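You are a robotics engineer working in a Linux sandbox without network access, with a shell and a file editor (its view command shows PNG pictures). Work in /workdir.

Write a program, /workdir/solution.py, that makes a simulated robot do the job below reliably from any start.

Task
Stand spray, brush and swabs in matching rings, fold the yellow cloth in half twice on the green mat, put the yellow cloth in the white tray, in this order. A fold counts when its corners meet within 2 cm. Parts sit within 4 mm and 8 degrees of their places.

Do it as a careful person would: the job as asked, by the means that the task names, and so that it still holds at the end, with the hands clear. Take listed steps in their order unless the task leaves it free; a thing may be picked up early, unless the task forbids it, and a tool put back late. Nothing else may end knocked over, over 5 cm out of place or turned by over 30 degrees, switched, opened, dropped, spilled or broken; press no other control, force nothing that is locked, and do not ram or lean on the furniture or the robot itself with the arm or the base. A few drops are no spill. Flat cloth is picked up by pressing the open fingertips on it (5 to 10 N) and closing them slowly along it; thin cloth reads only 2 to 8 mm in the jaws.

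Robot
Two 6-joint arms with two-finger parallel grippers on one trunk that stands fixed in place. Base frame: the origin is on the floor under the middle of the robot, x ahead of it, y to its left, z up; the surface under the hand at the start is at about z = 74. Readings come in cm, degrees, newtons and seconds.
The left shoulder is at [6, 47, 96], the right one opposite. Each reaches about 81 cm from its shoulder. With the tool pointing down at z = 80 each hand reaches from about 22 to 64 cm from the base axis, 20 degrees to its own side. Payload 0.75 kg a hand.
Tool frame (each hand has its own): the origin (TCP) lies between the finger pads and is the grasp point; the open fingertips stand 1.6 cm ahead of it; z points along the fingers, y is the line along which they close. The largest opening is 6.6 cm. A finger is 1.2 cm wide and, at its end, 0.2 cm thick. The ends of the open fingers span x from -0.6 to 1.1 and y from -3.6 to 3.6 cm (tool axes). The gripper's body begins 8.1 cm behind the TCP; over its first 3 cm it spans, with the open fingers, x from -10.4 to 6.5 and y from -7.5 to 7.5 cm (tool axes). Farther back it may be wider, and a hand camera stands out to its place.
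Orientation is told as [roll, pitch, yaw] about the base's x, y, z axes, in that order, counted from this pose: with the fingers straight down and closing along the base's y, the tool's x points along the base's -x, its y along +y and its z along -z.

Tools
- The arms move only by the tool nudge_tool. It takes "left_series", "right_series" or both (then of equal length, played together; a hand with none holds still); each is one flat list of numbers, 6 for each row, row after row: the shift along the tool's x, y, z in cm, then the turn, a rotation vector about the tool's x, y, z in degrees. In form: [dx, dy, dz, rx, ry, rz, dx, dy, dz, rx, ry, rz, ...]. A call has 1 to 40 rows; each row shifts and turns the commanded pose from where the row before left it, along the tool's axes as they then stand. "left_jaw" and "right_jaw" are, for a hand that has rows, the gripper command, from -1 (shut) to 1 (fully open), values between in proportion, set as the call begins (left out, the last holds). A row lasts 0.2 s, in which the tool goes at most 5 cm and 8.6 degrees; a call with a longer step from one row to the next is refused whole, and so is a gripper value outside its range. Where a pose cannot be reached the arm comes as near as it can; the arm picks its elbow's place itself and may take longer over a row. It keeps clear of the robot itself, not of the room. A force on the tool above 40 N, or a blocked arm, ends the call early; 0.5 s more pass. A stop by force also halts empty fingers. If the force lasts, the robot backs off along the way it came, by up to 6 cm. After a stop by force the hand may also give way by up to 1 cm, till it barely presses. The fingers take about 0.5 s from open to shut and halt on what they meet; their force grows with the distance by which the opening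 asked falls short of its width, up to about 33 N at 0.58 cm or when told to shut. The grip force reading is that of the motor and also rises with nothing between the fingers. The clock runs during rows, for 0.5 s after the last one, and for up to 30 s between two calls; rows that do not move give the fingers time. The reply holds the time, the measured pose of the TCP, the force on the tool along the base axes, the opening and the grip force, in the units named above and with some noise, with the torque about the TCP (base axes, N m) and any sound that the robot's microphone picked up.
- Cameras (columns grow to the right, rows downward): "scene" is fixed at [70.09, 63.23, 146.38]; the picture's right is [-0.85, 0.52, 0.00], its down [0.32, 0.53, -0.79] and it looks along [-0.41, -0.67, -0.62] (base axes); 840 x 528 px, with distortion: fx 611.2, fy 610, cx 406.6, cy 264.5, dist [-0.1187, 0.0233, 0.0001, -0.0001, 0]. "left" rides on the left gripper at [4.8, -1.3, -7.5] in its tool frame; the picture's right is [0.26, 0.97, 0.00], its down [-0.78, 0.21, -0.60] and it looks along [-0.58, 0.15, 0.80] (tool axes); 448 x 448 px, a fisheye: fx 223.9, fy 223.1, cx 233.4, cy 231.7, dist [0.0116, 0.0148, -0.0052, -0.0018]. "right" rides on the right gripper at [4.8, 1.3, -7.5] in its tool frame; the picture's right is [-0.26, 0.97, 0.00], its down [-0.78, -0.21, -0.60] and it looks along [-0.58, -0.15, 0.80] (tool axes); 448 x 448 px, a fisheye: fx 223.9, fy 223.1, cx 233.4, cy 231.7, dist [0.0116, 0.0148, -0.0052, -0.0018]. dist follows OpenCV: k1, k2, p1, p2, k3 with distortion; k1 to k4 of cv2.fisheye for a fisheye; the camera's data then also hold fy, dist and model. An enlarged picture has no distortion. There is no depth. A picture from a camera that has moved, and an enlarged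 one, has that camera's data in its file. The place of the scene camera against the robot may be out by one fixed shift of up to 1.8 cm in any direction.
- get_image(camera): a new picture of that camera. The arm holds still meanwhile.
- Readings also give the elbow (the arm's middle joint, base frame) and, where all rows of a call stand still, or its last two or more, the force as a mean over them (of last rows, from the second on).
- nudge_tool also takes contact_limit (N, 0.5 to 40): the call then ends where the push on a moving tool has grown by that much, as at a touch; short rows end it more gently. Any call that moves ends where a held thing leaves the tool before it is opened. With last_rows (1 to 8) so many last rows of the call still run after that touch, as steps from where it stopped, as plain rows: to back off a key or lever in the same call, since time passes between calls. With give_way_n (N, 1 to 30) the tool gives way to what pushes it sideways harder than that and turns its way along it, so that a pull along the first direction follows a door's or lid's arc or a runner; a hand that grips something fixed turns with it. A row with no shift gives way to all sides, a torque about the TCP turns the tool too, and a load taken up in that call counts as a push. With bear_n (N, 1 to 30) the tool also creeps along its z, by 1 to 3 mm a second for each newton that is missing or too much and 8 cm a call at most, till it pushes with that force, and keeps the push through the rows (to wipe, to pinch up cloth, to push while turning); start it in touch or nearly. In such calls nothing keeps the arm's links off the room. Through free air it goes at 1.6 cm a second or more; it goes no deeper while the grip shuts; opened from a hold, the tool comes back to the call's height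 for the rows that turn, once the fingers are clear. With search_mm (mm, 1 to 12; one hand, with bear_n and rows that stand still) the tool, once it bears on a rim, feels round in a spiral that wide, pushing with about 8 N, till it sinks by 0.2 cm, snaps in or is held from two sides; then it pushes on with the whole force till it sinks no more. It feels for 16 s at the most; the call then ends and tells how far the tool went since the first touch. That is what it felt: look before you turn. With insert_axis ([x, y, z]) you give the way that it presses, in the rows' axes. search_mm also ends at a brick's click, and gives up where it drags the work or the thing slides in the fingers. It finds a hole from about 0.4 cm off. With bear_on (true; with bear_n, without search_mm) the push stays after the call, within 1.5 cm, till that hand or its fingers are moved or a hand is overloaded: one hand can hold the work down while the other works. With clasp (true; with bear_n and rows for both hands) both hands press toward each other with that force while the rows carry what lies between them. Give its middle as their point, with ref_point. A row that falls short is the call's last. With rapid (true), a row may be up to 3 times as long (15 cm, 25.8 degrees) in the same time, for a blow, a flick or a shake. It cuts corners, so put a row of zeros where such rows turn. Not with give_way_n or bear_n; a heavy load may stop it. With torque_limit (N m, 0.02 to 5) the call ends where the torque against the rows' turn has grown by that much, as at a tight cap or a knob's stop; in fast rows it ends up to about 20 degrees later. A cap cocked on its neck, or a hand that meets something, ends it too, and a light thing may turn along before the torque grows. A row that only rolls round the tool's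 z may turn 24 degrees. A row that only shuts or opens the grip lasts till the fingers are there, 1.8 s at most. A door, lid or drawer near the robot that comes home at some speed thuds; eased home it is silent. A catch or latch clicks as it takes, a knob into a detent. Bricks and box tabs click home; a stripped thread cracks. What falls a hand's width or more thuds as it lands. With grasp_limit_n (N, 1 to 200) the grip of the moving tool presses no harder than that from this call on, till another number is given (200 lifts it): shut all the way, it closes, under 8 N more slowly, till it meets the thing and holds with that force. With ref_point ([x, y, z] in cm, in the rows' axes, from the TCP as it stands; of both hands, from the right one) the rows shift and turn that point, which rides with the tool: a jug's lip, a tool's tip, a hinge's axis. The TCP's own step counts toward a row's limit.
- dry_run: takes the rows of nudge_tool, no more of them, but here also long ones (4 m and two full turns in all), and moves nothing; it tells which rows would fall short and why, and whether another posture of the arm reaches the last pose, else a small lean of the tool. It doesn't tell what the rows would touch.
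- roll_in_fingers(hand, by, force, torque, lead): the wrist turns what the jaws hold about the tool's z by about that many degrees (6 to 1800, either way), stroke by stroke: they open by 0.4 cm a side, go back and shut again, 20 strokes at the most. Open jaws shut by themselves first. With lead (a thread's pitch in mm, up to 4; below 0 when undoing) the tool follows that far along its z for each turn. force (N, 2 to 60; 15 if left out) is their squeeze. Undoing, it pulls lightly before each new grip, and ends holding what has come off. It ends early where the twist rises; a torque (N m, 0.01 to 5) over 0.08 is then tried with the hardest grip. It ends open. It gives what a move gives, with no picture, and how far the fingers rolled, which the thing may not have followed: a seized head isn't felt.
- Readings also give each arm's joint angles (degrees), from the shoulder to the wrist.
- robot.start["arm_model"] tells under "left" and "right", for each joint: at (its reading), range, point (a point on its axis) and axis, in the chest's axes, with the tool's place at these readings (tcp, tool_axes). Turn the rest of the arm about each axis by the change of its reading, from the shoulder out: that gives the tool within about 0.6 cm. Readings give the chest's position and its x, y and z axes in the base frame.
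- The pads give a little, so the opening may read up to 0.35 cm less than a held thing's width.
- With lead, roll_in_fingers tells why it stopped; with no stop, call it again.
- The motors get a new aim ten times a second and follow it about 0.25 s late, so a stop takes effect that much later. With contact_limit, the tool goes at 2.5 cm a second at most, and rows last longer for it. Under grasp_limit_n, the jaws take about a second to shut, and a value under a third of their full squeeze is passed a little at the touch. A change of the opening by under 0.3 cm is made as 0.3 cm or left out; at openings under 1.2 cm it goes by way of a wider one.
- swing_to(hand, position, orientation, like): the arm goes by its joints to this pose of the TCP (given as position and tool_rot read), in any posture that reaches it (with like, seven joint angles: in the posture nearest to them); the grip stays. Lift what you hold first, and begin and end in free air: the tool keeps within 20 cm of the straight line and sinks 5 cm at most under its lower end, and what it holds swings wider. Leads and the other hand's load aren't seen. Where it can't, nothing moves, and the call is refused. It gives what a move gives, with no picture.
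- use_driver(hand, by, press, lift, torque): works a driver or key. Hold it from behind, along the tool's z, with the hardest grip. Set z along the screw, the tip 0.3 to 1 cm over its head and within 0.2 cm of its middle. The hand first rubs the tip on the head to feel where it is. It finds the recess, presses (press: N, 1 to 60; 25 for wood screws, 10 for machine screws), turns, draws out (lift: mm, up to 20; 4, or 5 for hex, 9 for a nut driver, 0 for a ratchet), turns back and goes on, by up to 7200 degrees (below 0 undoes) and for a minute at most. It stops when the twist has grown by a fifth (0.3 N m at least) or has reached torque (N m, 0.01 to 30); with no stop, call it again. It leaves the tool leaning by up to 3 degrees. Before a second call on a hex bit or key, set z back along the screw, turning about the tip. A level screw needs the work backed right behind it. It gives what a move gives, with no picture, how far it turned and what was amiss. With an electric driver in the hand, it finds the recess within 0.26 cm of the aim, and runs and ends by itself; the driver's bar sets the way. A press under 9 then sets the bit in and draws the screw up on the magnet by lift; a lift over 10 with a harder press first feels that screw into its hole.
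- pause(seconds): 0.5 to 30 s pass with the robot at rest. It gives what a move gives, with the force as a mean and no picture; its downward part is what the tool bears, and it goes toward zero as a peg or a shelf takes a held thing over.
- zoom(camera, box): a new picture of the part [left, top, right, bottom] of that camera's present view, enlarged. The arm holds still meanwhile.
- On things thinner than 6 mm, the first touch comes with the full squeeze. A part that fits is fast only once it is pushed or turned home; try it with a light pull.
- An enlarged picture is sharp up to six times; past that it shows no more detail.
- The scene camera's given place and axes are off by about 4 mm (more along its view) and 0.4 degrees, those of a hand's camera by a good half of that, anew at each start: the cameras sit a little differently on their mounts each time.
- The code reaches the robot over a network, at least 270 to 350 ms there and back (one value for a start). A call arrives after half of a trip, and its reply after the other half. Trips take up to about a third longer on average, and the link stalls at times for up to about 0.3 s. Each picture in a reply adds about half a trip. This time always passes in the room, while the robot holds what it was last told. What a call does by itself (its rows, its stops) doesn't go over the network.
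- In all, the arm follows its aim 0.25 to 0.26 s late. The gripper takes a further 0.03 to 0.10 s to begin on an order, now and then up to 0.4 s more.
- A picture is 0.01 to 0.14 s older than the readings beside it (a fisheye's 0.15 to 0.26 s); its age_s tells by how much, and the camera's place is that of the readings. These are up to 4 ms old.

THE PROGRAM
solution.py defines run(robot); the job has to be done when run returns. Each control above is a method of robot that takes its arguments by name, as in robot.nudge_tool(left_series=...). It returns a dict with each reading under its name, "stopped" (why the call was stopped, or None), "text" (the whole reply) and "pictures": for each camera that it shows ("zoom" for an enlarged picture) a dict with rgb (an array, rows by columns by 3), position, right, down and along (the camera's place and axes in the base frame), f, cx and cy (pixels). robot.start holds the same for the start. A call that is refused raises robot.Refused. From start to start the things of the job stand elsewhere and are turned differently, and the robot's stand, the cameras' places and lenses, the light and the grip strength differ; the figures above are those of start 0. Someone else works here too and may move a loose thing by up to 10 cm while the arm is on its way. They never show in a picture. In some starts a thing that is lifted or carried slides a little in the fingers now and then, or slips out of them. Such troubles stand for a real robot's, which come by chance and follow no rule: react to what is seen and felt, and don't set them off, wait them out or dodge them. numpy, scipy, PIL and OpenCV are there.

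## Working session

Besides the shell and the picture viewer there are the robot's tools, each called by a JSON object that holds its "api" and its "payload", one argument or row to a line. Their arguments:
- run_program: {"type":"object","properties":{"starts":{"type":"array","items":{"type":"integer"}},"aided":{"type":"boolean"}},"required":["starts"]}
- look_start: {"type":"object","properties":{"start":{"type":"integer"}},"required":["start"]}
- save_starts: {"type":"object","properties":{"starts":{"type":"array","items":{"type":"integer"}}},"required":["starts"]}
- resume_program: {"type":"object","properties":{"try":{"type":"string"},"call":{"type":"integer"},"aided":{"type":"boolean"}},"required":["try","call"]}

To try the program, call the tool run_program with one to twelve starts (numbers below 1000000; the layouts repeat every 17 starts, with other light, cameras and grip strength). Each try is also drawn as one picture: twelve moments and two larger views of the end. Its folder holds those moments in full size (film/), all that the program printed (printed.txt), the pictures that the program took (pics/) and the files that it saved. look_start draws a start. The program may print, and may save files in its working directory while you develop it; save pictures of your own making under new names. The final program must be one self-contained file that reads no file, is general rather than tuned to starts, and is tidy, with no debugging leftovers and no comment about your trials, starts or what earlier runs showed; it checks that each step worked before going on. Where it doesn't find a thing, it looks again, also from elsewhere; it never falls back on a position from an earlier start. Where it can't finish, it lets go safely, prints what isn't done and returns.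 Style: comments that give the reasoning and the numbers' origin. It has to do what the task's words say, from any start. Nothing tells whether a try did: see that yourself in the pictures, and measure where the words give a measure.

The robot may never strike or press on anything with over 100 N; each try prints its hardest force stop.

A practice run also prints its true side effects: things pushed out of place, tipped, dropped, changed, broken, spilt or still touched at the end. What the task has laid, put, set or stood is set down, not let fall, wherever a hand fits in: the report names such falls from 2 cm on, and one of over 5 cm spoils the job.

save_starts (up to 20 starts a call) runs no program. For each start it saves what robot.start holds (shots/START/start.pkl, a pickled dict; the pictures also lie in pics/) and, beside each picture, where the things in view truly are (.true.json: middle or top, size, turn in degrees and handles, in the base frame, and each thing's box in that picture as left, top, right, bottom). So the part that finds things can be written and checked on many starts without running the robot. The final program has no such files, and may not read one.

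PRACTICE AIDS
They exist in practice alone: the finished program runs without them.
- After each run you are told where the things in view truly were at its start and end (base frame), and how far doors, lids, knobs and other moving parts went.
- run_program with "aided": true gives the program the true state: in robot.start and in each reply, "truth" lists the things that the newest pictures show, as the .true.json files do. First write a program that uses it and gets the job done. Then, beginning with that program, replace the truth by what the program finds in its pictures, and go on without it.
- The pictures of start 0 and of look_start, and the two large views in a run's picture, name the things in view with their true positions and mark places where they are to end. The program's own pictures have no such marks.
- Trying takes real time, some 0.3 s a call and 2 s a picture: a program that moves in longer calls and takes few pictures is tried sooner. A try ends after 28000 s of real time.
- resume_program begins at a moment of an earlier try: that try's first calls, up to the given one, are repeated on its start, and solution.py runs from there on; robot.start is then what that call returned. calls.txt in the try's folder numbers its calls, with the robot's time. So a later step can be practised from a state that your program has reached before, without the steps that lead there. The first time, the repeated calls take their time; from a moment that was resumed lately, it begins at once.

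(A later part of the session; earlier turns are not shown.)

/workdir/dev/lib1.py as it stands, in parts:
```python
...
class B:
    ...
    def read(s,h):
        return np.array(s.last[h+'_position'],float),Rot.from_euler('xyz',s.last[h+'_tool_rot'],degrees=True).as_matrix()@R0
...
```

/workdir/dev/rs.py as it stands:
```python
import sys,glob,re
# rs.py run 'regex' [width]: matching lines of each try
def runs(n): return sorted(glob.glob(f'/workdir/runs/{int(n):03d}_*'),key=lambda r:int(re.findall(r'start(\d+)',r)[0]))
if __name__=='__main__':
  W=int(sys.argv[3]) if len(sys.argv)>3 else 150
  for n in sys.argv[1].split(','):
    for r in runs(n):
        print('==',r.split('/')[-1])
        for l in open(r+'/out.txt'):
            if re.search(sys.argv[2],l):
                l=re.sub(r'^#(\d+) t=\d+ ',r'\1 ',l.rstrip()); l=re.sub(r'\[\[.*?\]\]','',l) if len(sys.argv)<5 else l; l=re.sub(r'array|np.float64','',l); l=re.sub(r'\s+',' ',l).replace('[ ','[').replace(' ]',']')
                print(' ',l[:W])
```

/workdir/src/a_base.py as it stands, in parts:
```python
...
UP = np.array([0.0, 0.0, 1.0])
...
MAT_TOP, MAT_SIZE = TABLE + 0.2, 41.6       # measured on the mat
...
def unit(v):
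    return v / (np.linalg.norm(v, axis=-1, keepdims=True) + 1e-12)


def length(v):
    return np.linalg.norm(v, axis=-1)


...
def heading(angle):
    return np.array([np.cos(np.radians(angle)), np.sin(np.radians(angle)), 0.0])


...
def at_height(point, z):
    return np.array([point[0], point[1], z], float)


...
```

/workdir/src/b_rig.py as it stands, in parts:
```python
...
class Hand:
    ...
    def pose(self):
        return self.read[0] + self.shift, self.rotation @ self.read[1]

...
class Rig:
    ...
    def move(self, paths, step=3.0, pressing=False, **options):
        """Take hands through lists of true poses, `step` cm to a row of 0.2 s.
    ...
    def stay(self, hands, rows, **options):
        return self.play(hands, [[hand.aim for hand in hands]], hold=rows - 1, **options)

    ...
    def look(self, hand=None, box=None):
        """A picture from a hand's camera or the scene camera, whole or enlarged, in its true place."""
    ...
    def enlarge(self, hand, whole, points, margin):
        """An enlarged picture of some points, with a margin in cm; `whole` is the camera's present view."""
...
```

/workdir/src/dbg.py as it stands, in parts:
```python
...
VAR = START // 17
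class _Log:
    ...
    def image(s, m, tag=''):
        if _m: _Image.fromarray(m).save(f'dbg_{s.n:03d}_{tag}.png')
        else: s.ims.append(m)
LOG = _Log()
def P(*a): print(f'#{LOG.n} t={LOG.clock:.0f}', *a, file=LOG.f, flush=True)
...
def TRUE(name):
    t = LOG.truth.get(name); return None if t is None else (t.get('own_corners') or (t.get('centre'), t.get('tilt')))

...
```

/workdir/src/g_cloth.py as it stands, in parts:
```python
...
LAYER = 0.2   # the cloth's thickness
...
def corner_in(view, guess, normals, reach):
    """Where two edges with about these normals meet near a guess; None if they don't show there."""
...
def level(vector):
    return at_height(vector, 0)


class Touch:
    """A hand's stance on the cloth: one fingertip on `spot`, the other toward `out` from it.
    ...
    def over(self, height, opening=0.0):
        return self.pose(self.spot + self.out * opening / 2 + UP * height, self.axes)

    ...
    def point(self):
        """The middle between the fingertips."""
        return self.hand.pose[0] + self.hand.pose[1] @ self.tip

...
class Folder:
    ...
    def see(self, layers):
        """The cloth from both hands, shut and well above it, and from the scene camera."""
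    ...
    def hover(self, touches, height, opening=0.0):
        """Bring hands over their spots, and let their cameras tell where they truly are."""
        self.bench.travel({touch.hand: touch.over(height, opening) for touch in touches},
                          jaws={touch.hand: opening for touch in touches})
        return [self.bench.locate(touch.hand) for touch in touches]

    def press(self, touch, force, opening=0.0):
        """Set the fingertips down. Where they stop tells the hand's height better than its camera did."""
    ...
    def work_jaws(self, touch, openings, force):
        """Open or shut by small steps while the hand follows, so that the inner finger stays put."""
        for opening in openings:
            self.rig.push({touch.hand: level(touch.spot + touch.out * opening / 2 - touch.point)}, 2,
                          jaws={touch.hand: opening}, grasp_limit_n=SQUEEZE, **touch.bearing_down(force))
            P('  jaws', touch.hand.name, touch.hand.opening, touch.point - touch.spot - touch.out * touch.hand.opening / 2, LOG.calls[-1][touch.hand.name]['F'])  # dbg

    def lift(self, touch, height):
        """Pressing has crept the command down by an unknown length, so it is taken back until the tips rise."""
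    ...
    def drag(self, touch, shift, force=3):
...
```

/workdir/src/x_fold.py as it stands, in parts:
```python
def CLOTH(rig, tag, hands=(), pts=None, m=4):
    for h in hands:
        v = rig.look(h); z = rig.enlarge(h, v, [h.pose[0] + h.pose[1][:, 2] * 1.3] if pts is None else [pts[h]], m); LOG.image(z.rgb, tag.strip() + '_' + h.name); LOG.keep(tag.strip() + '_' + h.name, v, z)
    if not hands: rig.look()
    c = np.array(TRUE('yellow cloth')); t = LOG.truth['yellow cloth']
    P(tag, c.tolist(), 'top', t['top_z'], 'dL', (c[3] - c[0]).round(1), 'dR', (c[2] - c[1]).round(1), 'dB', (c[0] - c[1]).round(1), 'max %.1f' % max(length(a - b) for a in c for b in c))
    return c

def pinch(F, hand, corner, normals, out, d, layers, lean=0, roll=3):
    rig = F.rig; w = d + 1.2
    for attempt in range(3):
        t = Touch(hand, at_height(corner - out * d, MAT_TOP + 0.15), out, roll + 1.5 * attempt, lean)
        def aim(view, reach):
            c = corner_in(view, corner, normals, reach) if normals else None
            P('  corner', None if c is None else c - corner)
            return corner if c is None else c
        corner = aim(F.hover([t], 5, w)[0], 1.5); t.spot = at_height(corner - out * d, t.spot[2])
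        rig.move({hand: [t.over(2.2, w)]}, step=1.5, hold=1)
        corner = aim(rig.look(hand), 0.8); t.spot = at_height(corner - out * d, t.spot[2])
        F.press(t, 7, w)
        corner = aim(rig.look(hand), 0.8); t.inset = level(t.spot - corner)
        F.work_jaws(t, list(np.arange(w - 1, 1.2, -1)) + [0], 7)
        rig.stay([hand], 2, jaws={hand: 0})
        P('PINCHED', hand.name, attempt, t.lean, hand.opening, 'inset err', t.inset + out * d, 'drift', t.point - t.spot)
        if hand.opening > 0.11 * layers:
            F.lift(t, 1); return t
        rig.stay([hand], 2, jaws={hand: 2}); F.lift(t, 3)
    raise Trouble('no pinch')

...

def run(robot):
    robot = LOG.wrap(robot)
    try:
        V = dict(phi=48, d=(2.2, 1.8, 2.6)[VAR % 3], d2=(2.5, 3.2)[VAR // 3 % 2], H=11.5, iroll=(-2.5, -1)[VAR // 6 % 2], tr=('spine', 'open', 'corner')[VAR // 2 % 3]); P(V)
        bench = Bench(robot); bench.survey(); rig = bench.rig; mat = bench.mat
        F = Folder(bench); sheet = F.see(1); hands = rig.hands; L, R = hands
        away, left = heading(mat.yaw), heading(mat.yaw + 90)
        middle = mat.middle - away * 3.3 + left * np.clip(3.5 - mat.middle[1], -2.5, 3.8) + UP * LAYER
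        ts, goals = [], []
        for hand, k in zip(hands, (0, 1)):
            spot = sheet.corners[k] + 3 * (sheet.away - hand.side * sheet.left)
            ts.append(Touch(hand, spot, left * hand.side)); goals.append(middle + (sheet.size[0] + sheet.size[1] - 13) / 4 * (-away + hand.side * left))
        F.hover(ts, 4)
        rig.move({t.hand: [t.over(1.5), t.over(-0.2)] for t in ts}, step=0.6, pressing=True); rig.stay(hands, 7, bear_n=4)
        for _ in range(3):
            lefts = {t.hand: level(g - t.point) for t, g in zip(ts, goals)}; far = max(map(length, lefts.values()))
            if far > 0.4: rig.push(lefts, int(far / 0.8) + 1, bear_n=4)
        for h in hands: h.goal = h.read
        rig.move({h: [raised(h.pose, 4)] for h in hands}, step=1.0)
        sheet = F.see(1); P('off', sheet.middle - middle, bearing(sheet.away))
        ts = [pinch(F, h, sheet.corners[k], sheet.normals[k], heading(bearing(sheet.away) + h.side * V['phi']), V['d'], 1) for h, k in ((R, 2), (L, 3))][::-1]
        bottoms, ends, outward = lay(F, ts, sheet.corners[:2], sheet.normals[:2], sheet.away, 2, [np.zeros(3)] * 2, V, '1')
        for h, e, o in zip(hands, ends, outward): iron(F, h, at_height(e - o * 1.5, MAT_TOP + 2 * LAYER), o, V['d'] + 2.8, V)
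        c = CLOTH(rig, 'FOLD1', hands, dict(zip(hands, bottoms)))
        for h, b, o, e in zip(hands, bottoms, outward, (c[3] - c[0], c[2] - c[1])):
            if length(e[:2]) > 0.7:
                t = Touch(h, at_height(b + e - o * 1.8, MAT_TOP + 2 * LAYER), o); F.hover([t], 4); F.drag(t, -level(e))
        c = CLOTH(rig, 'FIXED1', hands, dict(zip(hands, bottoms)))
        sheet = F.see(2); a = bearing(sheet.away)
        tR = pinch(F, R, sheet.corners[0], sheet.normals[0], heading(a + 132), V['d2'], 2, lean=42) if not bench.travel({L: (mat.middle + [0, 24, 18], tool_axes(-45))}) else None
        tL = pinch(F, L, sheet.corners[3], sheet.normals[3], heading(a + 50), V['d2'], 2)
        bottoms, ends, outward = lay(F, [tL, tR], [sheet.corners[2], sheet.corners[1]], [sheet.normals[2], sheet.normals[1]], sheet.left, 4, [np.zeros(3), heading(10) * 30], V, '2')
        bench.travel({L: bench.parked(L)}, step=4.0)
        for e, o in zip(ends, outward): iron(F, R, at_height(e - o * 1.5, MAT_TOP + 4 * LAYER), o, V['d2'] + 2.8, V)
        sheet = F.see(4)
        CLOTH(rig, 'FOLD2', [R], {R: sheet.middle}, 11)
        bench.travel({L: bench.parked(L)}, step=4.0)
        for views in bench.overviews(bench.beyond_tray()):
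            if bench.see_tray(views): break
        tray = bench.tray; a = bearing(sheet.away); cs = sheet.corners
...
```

{"api": "run_program", "payload": {
  "starts": [0,24,38,64,70,100],
  "aided": true
}}

```text
start 0: the program ran to its end; ended at 197 s after 143 calls; force stops 0; side effects: none; picture: runs/017_start0/film.png
truly, at the start (base frame, cm): screen spray middle [61.4, -45.0, 79.6], turned 40.0 degrees; dust brush middle [69.0, -16.5, 78.2], turned 88.0 degrees; swab tube middle [67.9, -31.0, 78.0], turned -88.0 degrees; yellow cloth middle [46.0, 7.0, 74.3], its own corners [[27.6, 22.0, 74.3], [31.1, -10.2, 74.3], [63.3, -7.4, 74.3], [59.8, 24.8, 74.3]], 100% lying open; green mat top [47.3, 8.0, 74.2], turned 90.0 degrees; white tray top [39.1, -25.0, 74.4], turned 90.0 degrees; battery cell middle [34.8, -43.0, 75.5], turned -90.0 degrees; battery cell middle [38.8, -43.0, 75.5], turned 90.0 degrees; white tray middle [41.8, -25.0, 75.7], turned -90.0 degrees; battery cell middle [42.8, -43.0, 75.5], turned 90.0 degrees; battery cell middle [46.8, -43.0, 75.5], turned -90.0 degrees; cell rest middle [44.8, -43.0, 74.5], turned -90.0 degrees; battery cell middle [50.8, -43.0, 75.5], turned -90.0 degrees; battery cell middle [54.8, -43.0, 75.5], turned 90.0 degrees; lower battery shell middle [44.8, -64.0, 74.6], turned -90.0 degrees
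truly, at the end (base frame, cm): screen spray middle [61.4, -45.0, 79.6], turned 40.0 degrees; dust brush middle [69.0, -16.5, 78.2], turned 88.0 degrees; swab tube middle [67.9, -31.0, 78.0], turned -88.0 degrees; yellow cloth middle [35.3, 5.5, 74.4], its own corners [[27.0, 21.5, 74.3], [28.8, -10.5, 74.3], [27.9, -10.6, 74.5], [26.8, 21.2, 74.8]], 53% lying open; green mat top [47.3, 8.0, 74.2], turned 90.0 degrees; white tray top [39.1, -25.0, 74.4], turned 90.0 degrees; port board middle [48.8, 58.8, 75.6], turned -90.0 degrees; module rest middle [53.3, 63.0, 74.7], turned -90.0 degrees; phone battery middle [48.7, 65.4, 75.7], turned -90.0 degrees

start 24: the program ran to its end; ended at 85 s after 56 calls; force stops 0; side effects: none; picture: runs/017_start24/film.png
truly, at the start (base frame, cm): screen spray middle [67.1, -28.9, 79.6], turned -89.0 degrees; dust brush middle [61.1, -39.8, 78.2], turned 88.0 degrees; swab tube middle [60.5, -25.8, 78.0], turned -92.0 degrees; yellow cloth middle [49.2, 7.8, 74.3], its own corners [[32.6, 24.6, 74.3], [32.7, -7.7, 74.3], [65.0, -8.3, 74.3], [64.9, 24.0, 74.3]], 100% lying open; green mat top [47.3, 8.0, 74.2], turned 90.0 degrees; white tray top [39.1, -25.0, 74.4], turned 90.0 degrees; minus contact middle [35.6, -83.1, 75.5], turned -90.0 degrees; bridge contact middle [42.2, -83.1, 75.5], turned -90.0 degrees; contact rest middle [44.8, -85.5, 74.5], turned -90.0 degrees; lower battery shell middle [44.8, -64.0, 74.6], turned -90.0 degrees; white tray middle [41.8, -25.0, 75.7], turned -90.0 degrees; upper battery shell middle [56.3, -64.0, 74.7], turned -90.0 degrees; battery cell middle [34.8, -43.0, 75.5], turned -90.0 degrees; battery cell middle [38.8, -43.0, 75.5], turned 90.0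 degrees
truly, at the end (base frame, cm): screen spray middle [67.1, -28.9, 79.6], turned -89.0 degrees; dust brush middle [61.1, -39.8, 78.2], turned 88.0 degrees; swab tube middle [60.5, -25.8, 78.0], turned -92.0 degrees; yellow cloth middle [44.5, 5.2, 74.3], its own corners [[27.2, 21.2, 74.3], [28.7, -11.0, 74.3], [60.7, -10.2, 74.3], [59.5, 21.7, 74.3]], 100% lying open; green mat top [47.3, 8.0, 74.2], turned 90.0 degrees; white tray middle [41.8, -25.0, 75.7], turned -90.0 degrees; battery cell middle [54.8, -43.0, 75.5], turned 90.0 degrees; battery cell middle [50.8, -43.0, 75.5], turned -90.0 degrees; battery cell middle [46.8, -43.0, 75.5], turned -90.0 degrees; cell rest middle [44.8, -43.0, 74.5], turned -90.0 degrees; battery cell middle [42.8, -43.0, 75.5], turned 90.0 degrees; battery cell middle [38.8, -43.0, 75.5], turned 90.0 degrees; battery cell middle [34.8, -43.0, 75.5], turned -90.0 degrees; port board middle [48.8, 58.8, 75.6], turned -90.0 degrees; loudspeaker middle [54.7, 58.8, 75.7], turned -90.0 degrees

start 38: the program ran to its end; ended at 217 s after 154 calls; force stops 0; side effects: none; picture: runs/017_start38/film.png
truly, at the start (base frame, cm): screen spray middle [63.7, -40.5, 79.6], turned -136.0 degrees; dust brush middle [59.7, -25.6, 78.2], turned -145.0 degrees; swab tube middle [68.8, -22.5, 78.0], turned -136.0 degrees; yellow cloth middle [47.5, 6.2, 74.3], its own corners [[29.7, 21.9, 74.3], [32.0, -10.4, 74.3], [64.2, -8.8, 74.3], [62.0, 23.4, 74.3]], 100% lying open; green mat top [47.3, 3.0, 74.2], turned 90.0 degrees; white tray top [39.1, -30.0, 74.4], turned 90.0 degrees; minus contact middle [35.6, -88.1, 75.5], turned -90.0 degrees; bridge contact middle [42.2, -88.1, 75.5], turned -90.0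 degrees; lower battery shell middle [44.8, -69.0, 74.6], turned -90.0 degrees; contact rest middle [44.8, -90.5, 74.5], turned -90.0 degrees; battery cell middle [34.8, -48.0, 75.5], turned -90.0 degrees; upper battery shell middle [56.3, -69.0, 74.7], turned -90.0 degrees; battery cell middle [38.8, -48.0, 75.5], turned 90.0 degrees; battery cell middle [42.8, -48.0, 75.5], turned 90.0 degrees; cell rest middle [44.8, -48.0, 74.5], turned -90.0 degrees
truly, at the end (base frame, cm): screen spray middle [63.7, -40.5, 79.6], turned -136.0 degrees; dust brush middle [59.7, -25.6, 78.2], turned -145.0 degrees; swab tube middle [68.8, -22.5, 78.0], turned -136.0 degrees; yellow cloth middle [35.7, 3.3, 74.4], its own corners [[27.6, 19.6, 74.3], [28.4, -12.6, 74.3], [27.9, -12.5, 74.6], [28.1, 19.4, 75.0]], 52% lying open; green mat top [47.3, 3.0, 74.2], turned 90.0 degrees; white tray top [39.1, -30.0, 74.4], turned 90.0 degrees; port board middle [48.8, 53.8, 75.6], turned -90.0 degrees; loudspeaker middle [54.7, 53.8, 75.7], turned -90.0 degrees; module rest middle [53.3, 58.0, 74.7], turned -90.0 degrees; phone battery middle [48.7, 60.4, 75.7], turned -90.0 degrees; link strip middle [59.3, 58.4, 75.6], turned -90.0 degrees

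start 64: the program ran to its end; ended at 215 s after 145 calls; force stops 0; side effects: none; picture: runs/017_start64/film.png
truly, at the start (base frame, cm): screen spray middle [66.5, -18.6, 79.6], turned 165.0 degrees; dust brush middle [65.7, -30.4, 78.2], turned -76.0 degrees; swab tube middle [60.9, -41.2, 78.0], turned 7.0 degrees; yellow cloth middle [45.7, 5.7, 74.3], its own corners [[27.6, 21.0, 74.3], [30.5, -11.2, 74.3], [62.7, -9.0, 74.3], [59.8, 23.2, 74.3]], 100% lying open; green mat top [47.3, 8.0, 74.2], turned 90.0 degrees; white tray top [39.1, -25.0, 74.4], turned 90.0 degrees; white tray middle [41.8, -25.0, 75.7], turned -90.0 degrees; battery cell middle [38.8, -43.0, 75.5], turned 90.0 degrees; battery cell middle [34.8, -43.0, 75.5], turned -90.0 degrees; battery cell middle [42.8, -43.0, 75.5], turned 90.0 degrees; battery cell middle [46.8, -43.0, 75.5], turned -90.0 degrees; cell rest middle [44.8, -43.0, 74.5], turned -90.0 degrees; battery cell middle [50.8, -43.0, 75.5], turned -90.0 degrees; battery cell middle [54.8, -43.0, 75.5], turned 90.0 degrees
truly, at the end (base frame, cm): screen spray middle [66.5, -18.6, 79.6], turned 165.0 degrees; dust brush middle [65.7, -30.4, 78.2], turned -76.0 degrees; swab tube middle [60.9, -41.2, 78.0], turned 7.0 degrees; yellow cloth middle [35.6, 5.1, 74.4], its own corners [[27.8, 21.4, 74.3], [28.6, -10.9, 74.3], [27.1, -10.3, 74.4], [28.0, 21.5, 75.0]], 53% lying open; green mat top [47.3, 8.0, 74.2], turned 90.0 degrees; white tray top [39.1, -25.0, 74.4], turned 90.0 degrees; port board middle [48.8, 58.8, 75.6], turned -90.0 degrees; loudspeaker middle [54.7, 58.8, 75.7], turned -90.0 degrees; module rest middle [53.3, 63.0, 74.7], turned -90.0 degrees; phone battery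 middle [48.7, 65.4, 75.7], turned -90.0 degrees; link strip middle [59.3, 63.4, 75.6], turned -90.0 degrees; white tray middle [41.8, -25.0, 75.7], turned -90.0 degrees

start 70: the program ran to its end; ended at 84 s after 56 calls; force stops 0; side effects: none; picture: runs/017_start70/film.png
truly, at the start (base frame, cm): screen spray middle [71.4, -23.9, 79.6], turned 0.0 degrees; dust brush middle [58.7, -35.9, 78.2], turned -178.0 degrees; swab tube middle [58.8, -26.3, 78.0], turned -145.0 degrees; yellow cloth middle [50.5, -1.5, 74.3], its own corners [[31.9, 13.1, 74.3], [35.9, -18.9, 74.3], [68.0, -15.5, 74.3], [64.0, 16.5, 74.3]], 100% lying open; green mat top [47.3, -2.0, 74.2], turned 90.0 degrees; white tray top [39.1, -35.0, 74.4], turned 90.0 degrees; white tray middle [41.8, -35.0, 75.7], turned -90.0 degrees; battery cell middle [42.8, -53.0, 75.5], turned 90.0 degrees; battery cell middle [46.8, -53.0, 75.5], turned -90.0 degrees; battery cell middle [38.8, -53.0, 75.5], turned 90.0 degrees; battery cell middle [50.8, -53.0, 75.5], turned -90.0 degrees; battery cell middle [34.8, -53.0, 75.5], turned -90.0 degrees; cell rest middle [44.8, -53.0, 74.5], turned -90.0 degrees; battery cell middle [54.8, -53.0, 75.5], turned 90.0 degrees
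truly, at the end (base frame, cm): screen spray middle [71.4, -23.9, 79.6], turned 0.0 degrees; dust brush middle [58.7, -35.9, 78.2], turned -178.0 degrees; swab tube middle [58.8, -26.3, 78.0], turned -145.0 degrees; yellow cloth middle [44.6, 0.4, 74.3], its own corners [[28.1, 17.4, 74.4], [27.9, -14.9, 74.3], [60.1, -15.9, 74.3], [60.4, 16.4, 74.3]], 100% lying open; green mat top [47.3, -2.0, 74.2], turned 90.0 degrees; white tray middle [41.8, -35.0, 75.7], turned -90.0 degrees; battery cell middle [54.8, -53.0, 75.5], turned 90.0 degrees; battery cell middle [50.8, -53.0, 75.5], turned -90.0 degrees; battery cell middle [46.8, -53.0, 75.5], turned -90.0 degrees; cell rest middle [44.8, -53.0, 74.5], turned -90.0 degrees; battery cell middle [42.8, -53.0, 75.5], turned 90.0 degrees; port board middle [48.8, 48.8, 75.6], turned -90.0 degrees; battery cell middle [38.8, -53.0, 75.5], turned 90.0 degrees; loudspeaker middle [54.7, 48.8, 75.7], turned -90.0 degrees

start 100: the program ran to its end; ended at 217 s after 156 calls; force stops 0; side effects: none; picture: runs/017_start100/film.png
truly, at the start (base frame, cm): screen spray middle [65.6, -42.1, 79.6], turned 99.0 degrees; dust brush middle [62.4, -29.7, 78.2], turned -149.0 degrees; swab tube middle [59.4, -42.3, 78.0], turned 51.0 degrees; yellow cloth middle [46.4, 0.3, 74.3], its own corners [[29.2, 16.6, 74.3], [30.3, -15.7, 74.3], [62.6, -15.3, 74.3], [61.5, 17.0, 74.3]], 100% lying open; green mat top [47.3, -2.0, 74.2], turned 90.0 degrees; white tray top [39.1, -35.0, 74.4], turned 90.0 degrees; battery cell middle [34.8, -53.0, 75.5], turned -90.0 degrees; battery cell middle [38.8, -53.0, 75.5], turned 90.0 degrees; white tray middle [41.8, -35.0, 75.7], turned -90.0 degrees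; battery cell middle [42.8, -53.0, 75.5], turned 90.0 degrees; battery cell middle [46.8, -53.0, 75.5], turned -90.0 degrees; cell rest middle [44.8, -53.0, 74.5], turned -90.0 degrees; battery cell middle [50.8, -53.0, 75.5], turned -90.0 degrees; battery cell middle [54.8, -53.0, 75.5], turned 90.0 degrees
truly, at the end (base frame, cm): screen spray middle [65.6, -42.1, 79.6], turned 99.0 degrees; dust brush middle [62.4, -29.7, 78.2], turned -149.0 degrees; swab tube middle [59.4, -42.3, 78.0], turned 51.0 degrees; yellow cloth middle [35.6, 1.2, 74.4], its own corners [[28.1, 17.5, 74.3], [28.4, -14.8, 74.3], [26.5, -14.0, 74.5], [28.8, 17.0, 74.5]], 54% lying open; green mat top [47.3, -2.0, 74.2], turned 90.0 degrees; white tray top [39.1, -35.0, 74.4], turned 90.0 degrees; port board middle [48.8, 48.8, 75.6], turned -90.0 degrees; module rest middle [53.3, 53.0, 74.7], turned -90.0 degrees; phone battery middle [48.7, 55.4, 75.7], turned -90.0 degrees
```

```bash
cd /workdir; python3 dev/rs.py 17 'phi|PINCHED|FOLD|FIX|  end|  open|TROUB|  at|off|text|bottom|Trouble' 260 k | sed -E 's/ \[\[.*\]\] top/ top/; s/dB.*//; s/out of reach, approached as far as the arm can//' | cut -c1-130; cut -c1-130 runs/017_start70/out.txt | tail -42 | head -24
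```

```text
== 017_start0
  0 {'phi': 48, 'd': 2.2, 'd2': 2.5, 'H': 11.5, 'iroll': -2.5, 'tr': 'spine'}
  20 off [-0.47 0.43 0.] 2.2457401752471924
  31 PINCHED right 0 20 0.15 inset err [0.17 0.11 0.] drift [0.31 -0.24 -0.03]
  44 PINCHED left 0 0 0.17 inset err [-0.21 0.19 0.] drift [0.19 0.22 -0.]
  48 bottom left [-0.21 0.26 0.] 0.15
  49 bottom right [0.27 -0.09 0.] 0.15
  52 bottom left None 0.15
  53 bottom right None 0.15
  55 at [0.12 0.15 -0.12] [-0.01 0.02 0.31]
  56 end1 top 75.9 dL [1.3 -1.4 1.4] dR [0.9 1.7 1.1] 
  62 open1 top 75.8 dL [0.4 -0.5 0.8] dR [-0.4 0.9 0.8] 
  86 FOLD1 top 75.7 dL [-0.2 -0.3 0.5] dR [-1.1 -0.1 0.1] 
  97 FIXED1 top 75.8 dL [-0.2 -0.3 0.5] dR [-0.9 -0.1 0.2] 
  105 text: None ["right hand : row 1 (row 1: the arm would meet the robot's body; short by 1.1 cm and 1.0 degrees)"]
  107 text: None ["right hand : row 1 (row 1: the arm would meet the robot's body; short by 0.5 cm and 0.0 degrees)"]
  108 text: None ["right hand : row 1 (row 1: the arm would meet the robot's body; short by 0.0 cm and 0.0 degrees)"]
  113 PINCHED right 0 44 0.0 inset err [0.13 0.02 0.] drift [0.1 -0.42 -3.21]
  121 text: None ["right hand : row 1 (row 1: the arm would meet the robot's body; short by 0.0 cm and 0.0 degrees)"]
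  126 PINCHED right 1 46 0.0 inset err [0. 0.11 0.] drift [-0.52 0.09 -2.32]
  135 text: None ["right hand : row 1 (row 1: the arm would meet the robot's body; short by 0.0 cm and 0.0 degrees)"]
  137 text: None ["right hand : row 2 (row 2: the arm would meet the robot's body; short by 0.1 cm and 0.0 degrees)"]
  140 PINCHED right 2 46 0.0 inset err [0.13 -0.01 0.] drift [-0.41 0.04 -2.11]
  143 TROUBLE Traceback (most recent call last):
   raise Trouble('no pinch')
  <run_path>.Trouble: no pinch
== 017_start24
  0 {'phi': 48, 'd': 1.8, 'd2': 2.5, 'H': 11.5, 'iroll': -2.5, 'tr': 'spine'}
  20 off [-0.3 0.3 0.] 0.7848238945007324
  30 PINCHED right 0 20 0.0 inset err [0.27 0.17 0.] drift [0.51 -0.15 -0.05]
  42 PINCHED right 1 20 0.0 inset err [0.26 -0.04 0.] drift [0.81 -0.58 -0.07]
  54 PINCHED right 2 20 0.0 inset err [0.59 0.26 0.] drift [0.83 -0.75 -0.14]
  56 TROUBLE Traceback (most recent call last):
   ts = [pinch(F, h, sheet.corners[k], sheet.normals[k], heading(bearing(sheet.away) + h.side * V['phi']), V['d'], 1) for h, k in 
   raise Trouble('no pinch')
  <run_path>.Trouble: no pinch
== 017_start38
  0 {'phi': 48, 'd': 2.6, 'd2': 2.5, 'H': 11.5, 'iroll': -2.5, 'tr': 'open'}
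  20 off [-0.4 0.26 0.] 0.0
  31 PINCHED right 0 16 0.15 inset err [0.37 0.07 0.] drift [0.45 -0.36 -0.04]
  44 PINCHED left 0 2 0.06 inset err [-0.02 0.13 0.] drift [0.25 0.27 -0.02]
  57 PINCHED left 1 6 0.12 inset err [-0.07 -0.18 0.] drift [-0.21 -0.31 -0.12]
  61 bottom left [0.17 -0.06 0.] 0.09
  62 bottom right [0.31 -0.39 0.] 0.15
  65 bottom left None 0.09
  66 bottom right None 0.15
  68 at [-0.01 -0.02 0.11] [-0.03 -0.02 -0.12]
  69 end1 top 75.6 dL [1.7 -2.2 1.] dR [1.2 1.9 1.] 
  75 open1 top 75.6 dL [1.5 -1.4 0.9] dR [0.7 1. 0.6] 
  99 FOLD1 top 75.7 dL [1.1 -0.8 0.8] dR [0.3 -0.2 0.3] 
  110 FIXED1 top 75.9 dL [0.3 -0.2 0.7] dR [-0.5 0.1 0.3] 
  118 text: None ["right hand : row 3 (row 3: the arm would meet the robot's body; short by 1.2 cm and 0.0 degrees)"]
  120 text: None ["right hand : row 1 (row 1: the arm would meet the robot's body; short by 0.5 cm and 1.0 degrees)"]
  121 text: None ["right hand : row 1 (row 1: the arm would meet the robot's body; short by 0.0 cm and 0.0 degrees)"]
  126 PINCHED right 0 42 0.0 inset err [0.5 -0.57 0.] drift [0.08 -0.02 -2.49]
  131 text: None ["right hand : row 4 (row 4: the arm would meet the robot's body; short by 1.3 cm and 1.0 degrees)"]
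  133 text: None ["right hand : row 6 (row 6: the arm would meet the robot's body; short by 2.4 cm and 1.0 degrees)"]
  134 text: None ["right hand : row 1 (row 1: the arm would meet the robot's body; short by 0.0 cm and 0.0 degrees)"]
  136 text: None ["right hand : row 2 (row 2: the arm would meet the robot's body; short by 0.2 cm and 0.0 degrees)"]
  137 text: None ["right hand : row 2 (row 2: the arm would meet the robot's body; short by 0.3 cm and 0.0 degrees)"]
  139 PINCHED right 1 44 0.0 inset err [1.35 -0.2 0.] drift [-1.05 0.31 -0.65]
  146 text: None ["right hand : row 5 (row 5: the arm would meet the robot's body; short by 1.4 cm and 1.0 degrees)"]
  147 text: None ["right hand : row 1 (row 1: the arm would meet the robot's body; short by 0.0 cm and 0.0 degrees)"]
  152 PINCHED right 2 42 0.0 inset err [1.05 0.17 0.] drift [-0.01 -0.29 -0.66]
  154 TROUBLE Traceback (most recent call last):
   raise Trouble('no pinch')
  <run_path>.Trouble: no pinch
== 017_start64
  0 {'phi': 48, 'd': 2.2, 'd2': 3.2, 'H': 11.5, 'iroll': -2.5, 'tr': 'open'}
  20 off [-0.13 0.02 0.] 0.0
  21 text: None ['right hand : row 10 (row 10: the arm is stretched; short by 0.8 cm and 1.0 degrees)']
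  31 PINCHED right 0 18 0.25 inset err [0.33 0.3 0.] drift [0.34 -0.23 -0.04]
  34 text: None ['left hand : row 9 (row 9: the arm is stretched; short by 0.4 cm and 0.0 degrees)']
  44 PINCHED left 0 2 0.15 inset err [-0.04 0.19 0.] drift [0.13 0.3 -0.02]
  47 bottom left [0. 0.19 0.] 0.11
  48 bottom right [0.05 -0.3 0.] 0.19
  51 bottom left None 0.11
  52 bottom right None 0.19
  54 at [0.21 0.16 0.03] [0.06 -0.1 0.09]
  55 end1 top 75.7 dL [1.5 -1.2 1.2] dR [1.1 1.8 0.8] 
  61 open1 top 75.7 dL [1.1 -0.8 0.6] dR [0.5 0.7 0.5] 
  85 FOLD1 top 75.7 dL [0.9 -0.5 0.4] dR [0.1 0. 0.3] 
  96 FIXED1 top 75.9 dL [0.2 0. 0.4] dR [-1.1 0.4 0.2] 
  104 text: None ["right hand : row 3 (row 3: the arm would meet the robot's body; short by 0.6 cm and 0.0 degrees)"]
  106 text: None ["right hand : row 1 (row 1: the arm would meet the robot's body; short by 0.5 cm and 1.0 degrees)"]
  107 text: None ["right hand : row 1 (row 1: the arm would meet the robot's body; short by 0.0 cm and 0.0 degrees)"]
  113 PINCHED right 0 46 0.0 inset err [0.04 0.27 0.] drift [-0.45 0.37 -2.37]
  120 text: None ["right hand : row 4 (row 4: the arm would meet the robot's body; short by 0.5 cm and 0.0 degrees)"]
  121 text: None ["right hand : row 1 (row 1: the arm would meet the robot's body; short by 0.0 cm and 0.0 degrees)"]
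  123 text: None ["right hand : row 2 (row 2: the arm would meet the robot's body; short by 0.2 cm and 0.0 degrees)"]
  127 PINCHED right 1 46 0.0 inset err [0.06 0.16 0.] drift [0.03 -0.18 -2.22]
  135 text: None ["right hand : row 3 (row 3: the arm would meet the robot's body; short by 0.4 cm and 0.0 degrees)"]
  136 text: None ["right hand : row 1 (row 1: the arm would meet the robot's body; short by 0.0 cm and 0.0 degrees)"]
  142 PINCHED right 2 44 0.0 inset err [0.14 0.09 0.] drift [0.63 -0.91 -3.84]
  145 TROUBLE Traceback (most recent call last):
   raise Trouble('no pinch')
  <run_path>.Trouble: no pinch
== 017_start70
  0 {'phi': 48, 'd': 1.8, 'd2': 3.2, 'H': 11.5, 'iroll': -2.5, 'tr': 'corner'}
  20 off [0.05 -1.1 0.] -0.8012924194335938
  21 text: None ['right hand : row 9 (row 9: the arm is stretched; short by 0.5 cm and 1.0 degrees)']
  30 PINCHED right 0 12 0.0 inset err [-0.48 -0.26 0.] drift [0.81 -0.65 -0.07]
  42 PINCHED right 1 14 0.0 inset err [0.43 -0.16 0.] drift [0.89 -0.76 -0.06]
  54 PINCHED right 2 14 0.0 inset err [0.33 0.11 0.] drift [0.94 -0.87 -0.16]
  56 TROUBLE Traceback (most recent call last):
   ts = [pinch(F, h, sheet.corners[k], sheet.normals[k], heading(bearing(sheet.away) + h.side * V['phi']), V['d'], 1) for h, k in 
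   raise Trouble('no pinch')
  <run_path>.Trouble: no pinch
== 017_start100
  0 {'phi': 48, 'd': 2.6, 'd2': 3.2, 'H': 11.5, 'iroll': -2.5, 'tr': 'corner'}
  20 off [-0.1 -0.85 0.] -1.1771469116210938
  21 text: None ['right hand : row 9 (row 9: the arm is stretched; short by 0.4 cm and 1.0 degrees)']
  31 PINCHED right 0 8 0.15 inset err [-0.09 0.04 0.] drift [0.35 -0.31 -0.06]
  44 PINCHED left 0 12 0.0 inset err [-0.33 0.09 0.] drift [0.11 0.08 -0.11]
  57 PINCHED left 1 12 0.15 inset err [0. 0.19 0.] drift [-0.11 -0.2 -0.16]
  60 bottom left [-0.18 0.07 0.] 0.07
  61 bottom right [0.76 -0.48 0.] 0.15
  64 bottom left None 0.07
  65 bottom right None 0.15
  67 at [0.11 0.03 0.05] [-0.17 0.03 -0.03]
  68 end1 top 75.9 dL [1.8 -1.9 1.5] dR [1.6 1.9 1.1] 
  74 open1 top 75.7 dL [1.6 -0.9 0.3] dR [0.6 0.7 1.] 
  98 FOLD1 top 75.8 dL [1.3 -0.7 0.1] dR [0. -0.2 0.4] 
  109 FIXED1 top 75.9 dL [0.2 0. 0.2] dR [-1.1 0.3 0.2] 
  119 text: None ["right hand : row 2 (row 2: the arm would meet the robot's body; short by 0.4 cm and 0.0 degrees)"]
  120 text: None ["right hand : row 1 (row 1: the arm would meet the robot's body; short by 0.0 cm and 0.0 degrees)"]
  126 PINCHED right 0 42 0.18 inset err [0.08 0.07 0.] drift [-0.13 0.54 -1.85]
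  133 text: None ["right hand : row 4 (row 4: the arm would meet the robot's body; short by 2.4 cm and 1.0 degrees)"]
  134 text: None ["right hand : row 1 (row 1: the arm would meet the robot's body; short by 0.0 cm and 0.0 degrees)"]
  140 PINCHED right 1 42 0.0 inset err [0.61 0.09 0.] drift [-0.02 -0.25 -1.67]
  147 text: None ["right hand : row 4 (row 4: the arm would meet the robot's body; short by 1.6 cm and 1.0 degrees)"]
  148 text: None ["right hand : row 1 (row 1: the arm would meet the robot's body; short by 0.0 cm and 0.0 degrees)"]
  150 text: None ["right hand : row 2 (row 2: the arm would meet the robot's body; short by 0.2 cm and 0.0 degrees)"]
  151 text: None ["right hand : row 2 (row 2: the arm would meet the robot's body; short by 0.3 cm and 0.0 degrees)"]
  154 PINCHED right 2 42 0.0 inset err [1.13 -0.06 0.] drift [0.13 -0.5 -1.69]
  156 TROUBLE Traceback (most recent call last):
   raise Trouble('no pinch')
  <run_path>.Trouble: no pinch
#10 t=11 locate left [ 0.01 -0.04 -0.01] [ 0.06 -0.19  0.12] 233
#11 t=11 locate right [ 0.22 -0.4  -0.09] [-0.67  0.06 -0.64] 127
#18 t=26 locate left [-0.04  0.04  0.01] [-0.1   0.18 -0.14] 276
#19 t=26 locate right [-0.06  0.17  0.03] [1.15 0.44 0.54] 190
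#20 t=26 sheet [[28.5, 17.2], [28.1, -14.6], [59.9, -15.8], [60.5, 16.0]] [32.9 33. ] [[28.1, 17.4, 74.4], [27.8, -14.8, 74.3], [6
#20 t=26 off [ 0.05 -1.1   0.  ] -0.8012924194335938
#21 t=31    text: None ['right hand out of reach, approached as far as the arm can: row 9 (row 9: the arm is stretched; short by 0
#22 t=31 locate right [0.35 0.03 0.21] [ 0.93 -1.41  1.3 ] 142
#22 t=31   corner [ 0.24 -0.19  0.  ]
#24 t=35   corner [-0.44 -0.03  0.  ]
#25 t=38   near right [-0.34 -0.05 -0.61]
#26 t=40   touch right [-0.22 -0.02 -0.74] [-6.9, -3.9, 10.7]
#27 t=40   corner [0.26 0.25 0.  ]
#28 t=42   jaws right 2.0 [ 0.51 -0.53 -0.14] [-6.4, -7.2, 7.2]
#29 t=43   jaws right 0.0 [ 0.82 -0.65 -0.07] [11.8, 0.6, 9.0]
#30 t=44 PINCHED right 0 12 0.0 inset err [-0.48 -0.26  0.  ] drift [ 0.81 -0.65 -0.07]
#34 t=51 locate right [-0.1   0.04 -0.11] [ 0.48  0.31 -0.58] 170
#34 t=51   corner [-0.07 -0.02  0.  ]
#36 t=53   corner [-0.16 -0.02  0.  ]
#37 t=56   near right [ 0.18 -0.08  0.16]
#38 t=58   touch right [ 0.43 -0.07 -0.22] [-11.8, -6.8, 9.4]
#39 t=58   corner [-0.01  0.09  0.  ]
#40 t=60   jaws right 1.97 [ 0.53 -0.55 -0.13] [2.3, -1.6, 10.8]
#41 t=61   jaws right 0.0 [ 0.9  -0.77 -0.06] [13.7, -0.3, 9.0]
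```

```bash
cd /workdir/src && python3 - <<'E'
s=open('x_fold.py').read()
s=s.replace("heading(a + 132), V['d2'], 2, lean=42)","heading(a + 145), V['d2'], 2, lean=30)")
s=s.replace("heading(10) * 30]","heading(20) * 20]")
s=s.replace("mat.middle - away * 3.3","mat.middle - away * 2.8")
s=s.replace("d=(2.2, 1.8, 2.6)[VAR % 3], d2=(2.5, 3.2)[VAR // 3 % 2]","d=2.4, d2=(2.8, 3.4)[VAR % 2]")
s=s.replace("""        for h, b, o, e in zip(hands, bottoms, outward, (c[3] - c[0], c[2] - c[1])):
            if length(e[:2]) > 0.7:
                t = Touch(h, at_height(b + e - o * 1.8, MAT_TOP + 2 * LAYER), o); F.hover([t], 4); F.drag(t, -level(e))
        c = CLOTH(rig, 'FIXED1', hands, dict(zip(hands, bottoms)))
""","")
s=s.replace("""        sheet = F.see(1); P('off'""","""        if VAR >= 6: return pinch_test(F)
        sheet = F.see(1); P('off'""")
s=s.replace("roll + 1.5 * attempt","roll + (0, -1.5, 1.5)[attempt]").replace("hand.opening > 0.11 * layers","hand.opening > 0.08 + 0.04 * layers")
s=s.replace("def run(robot):","""def pinch_test(F):
    rig = F.rig; sheet = F.see(1); L, R = rig.hands
    for n, (hand, k) in enumerate(((R, 2), (L, 3), (R, 1), (L, 0))):
        j = VAR - 6; d = (2.0, 2.6)[(n // 2 + j) % 2]; roll = (0.5, 2.5, 4.5)[(j + n) % 3]; step = (0.5, 1.0)[j // 3 % 2]; force = 7
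        out = unit(sum(sheet.normals[k])); w = d + 1.2; corner = sheet.corners[k]
        t = Touch(hand, at_height(corner - out * d, MAT_TOP + 0.15), out, roll)
        def aim(view, reach):
            c = corner_in(view, corner, sheet.normals[k], reach); return corner if c is None else c
        corner = aim(F.hover([t], 5, w)[0], 2.5); t.spot = at_height(corner - out * d, t.spot[2])
        rig.move({hand: [t.over(2.2, w)]}, step=1.5, hold=1)
        corner = aim(rig.look(hand), 0.8); t.spot = at_height(corner - out * d, t.spot[2])
        F.press(t, force, w); v = rig.look(hand)
        corner = aim(v, 0.8); inset = level(t.spot - corner); c0 = np.array(TRUE('yellow cloth'))[k]
        ims = [rig.enlarge(hand, v, [t.point], 2.6).rgb]; rel = []
        for o in list(np.arange(w - step, 1.25, -step)) + [0]:
            F.work_jaws(t, [o], force)
            if o < 2.3:
                ims.append(rig.enlarge(hand, v, [hand.pose[0] + hand.pose[1] @ t.tip - level(t.point - v.eye) * 0], 2.6).rgb); rel.append((np.array(TRUE('yellow cloth'))[k] - c0).round(1).tolist())
        rig.stay([hand], 2, jaws={hand: 0}); g = hand.opening
        F.lift(t, 3); v = rig.look(hand); ims.append(rig.enlarge(hand, v, [t.point], 2.6).rgb)
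        P('TEST', hand.name, k, 'd', d, 'roll', roll, 'step', step, 'lean', t.lean, 'in %.1f side %.1f' % (-inset @ out, inset @ np.cross(UP, out)), 'gap', g, hand.opening, 'z', round(TRUE('yellow cloth')[k][2] - t.point[2], 1), rel)
        LOG.image(np.hstack([cv2.resize(m, (224, 224), interpolation=cv2.INTER_AREA) for m in [ims[0]] + ims[-4:]]), 'test')
        rig.move({hand: [t.over(0.5)]}, step=1.0); rig.stay([hand], 2, jaws={hand: 3}); F.lift(t, 4)

def run(robot):""")
open('x_fold.py','w').write(s)
E
./mk.sh b_rig.py c_mat.py d_solids.py e_bench.py f_items.py g_cloth.py x_fold.py
```

```text
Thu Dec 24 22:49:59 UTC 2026
```

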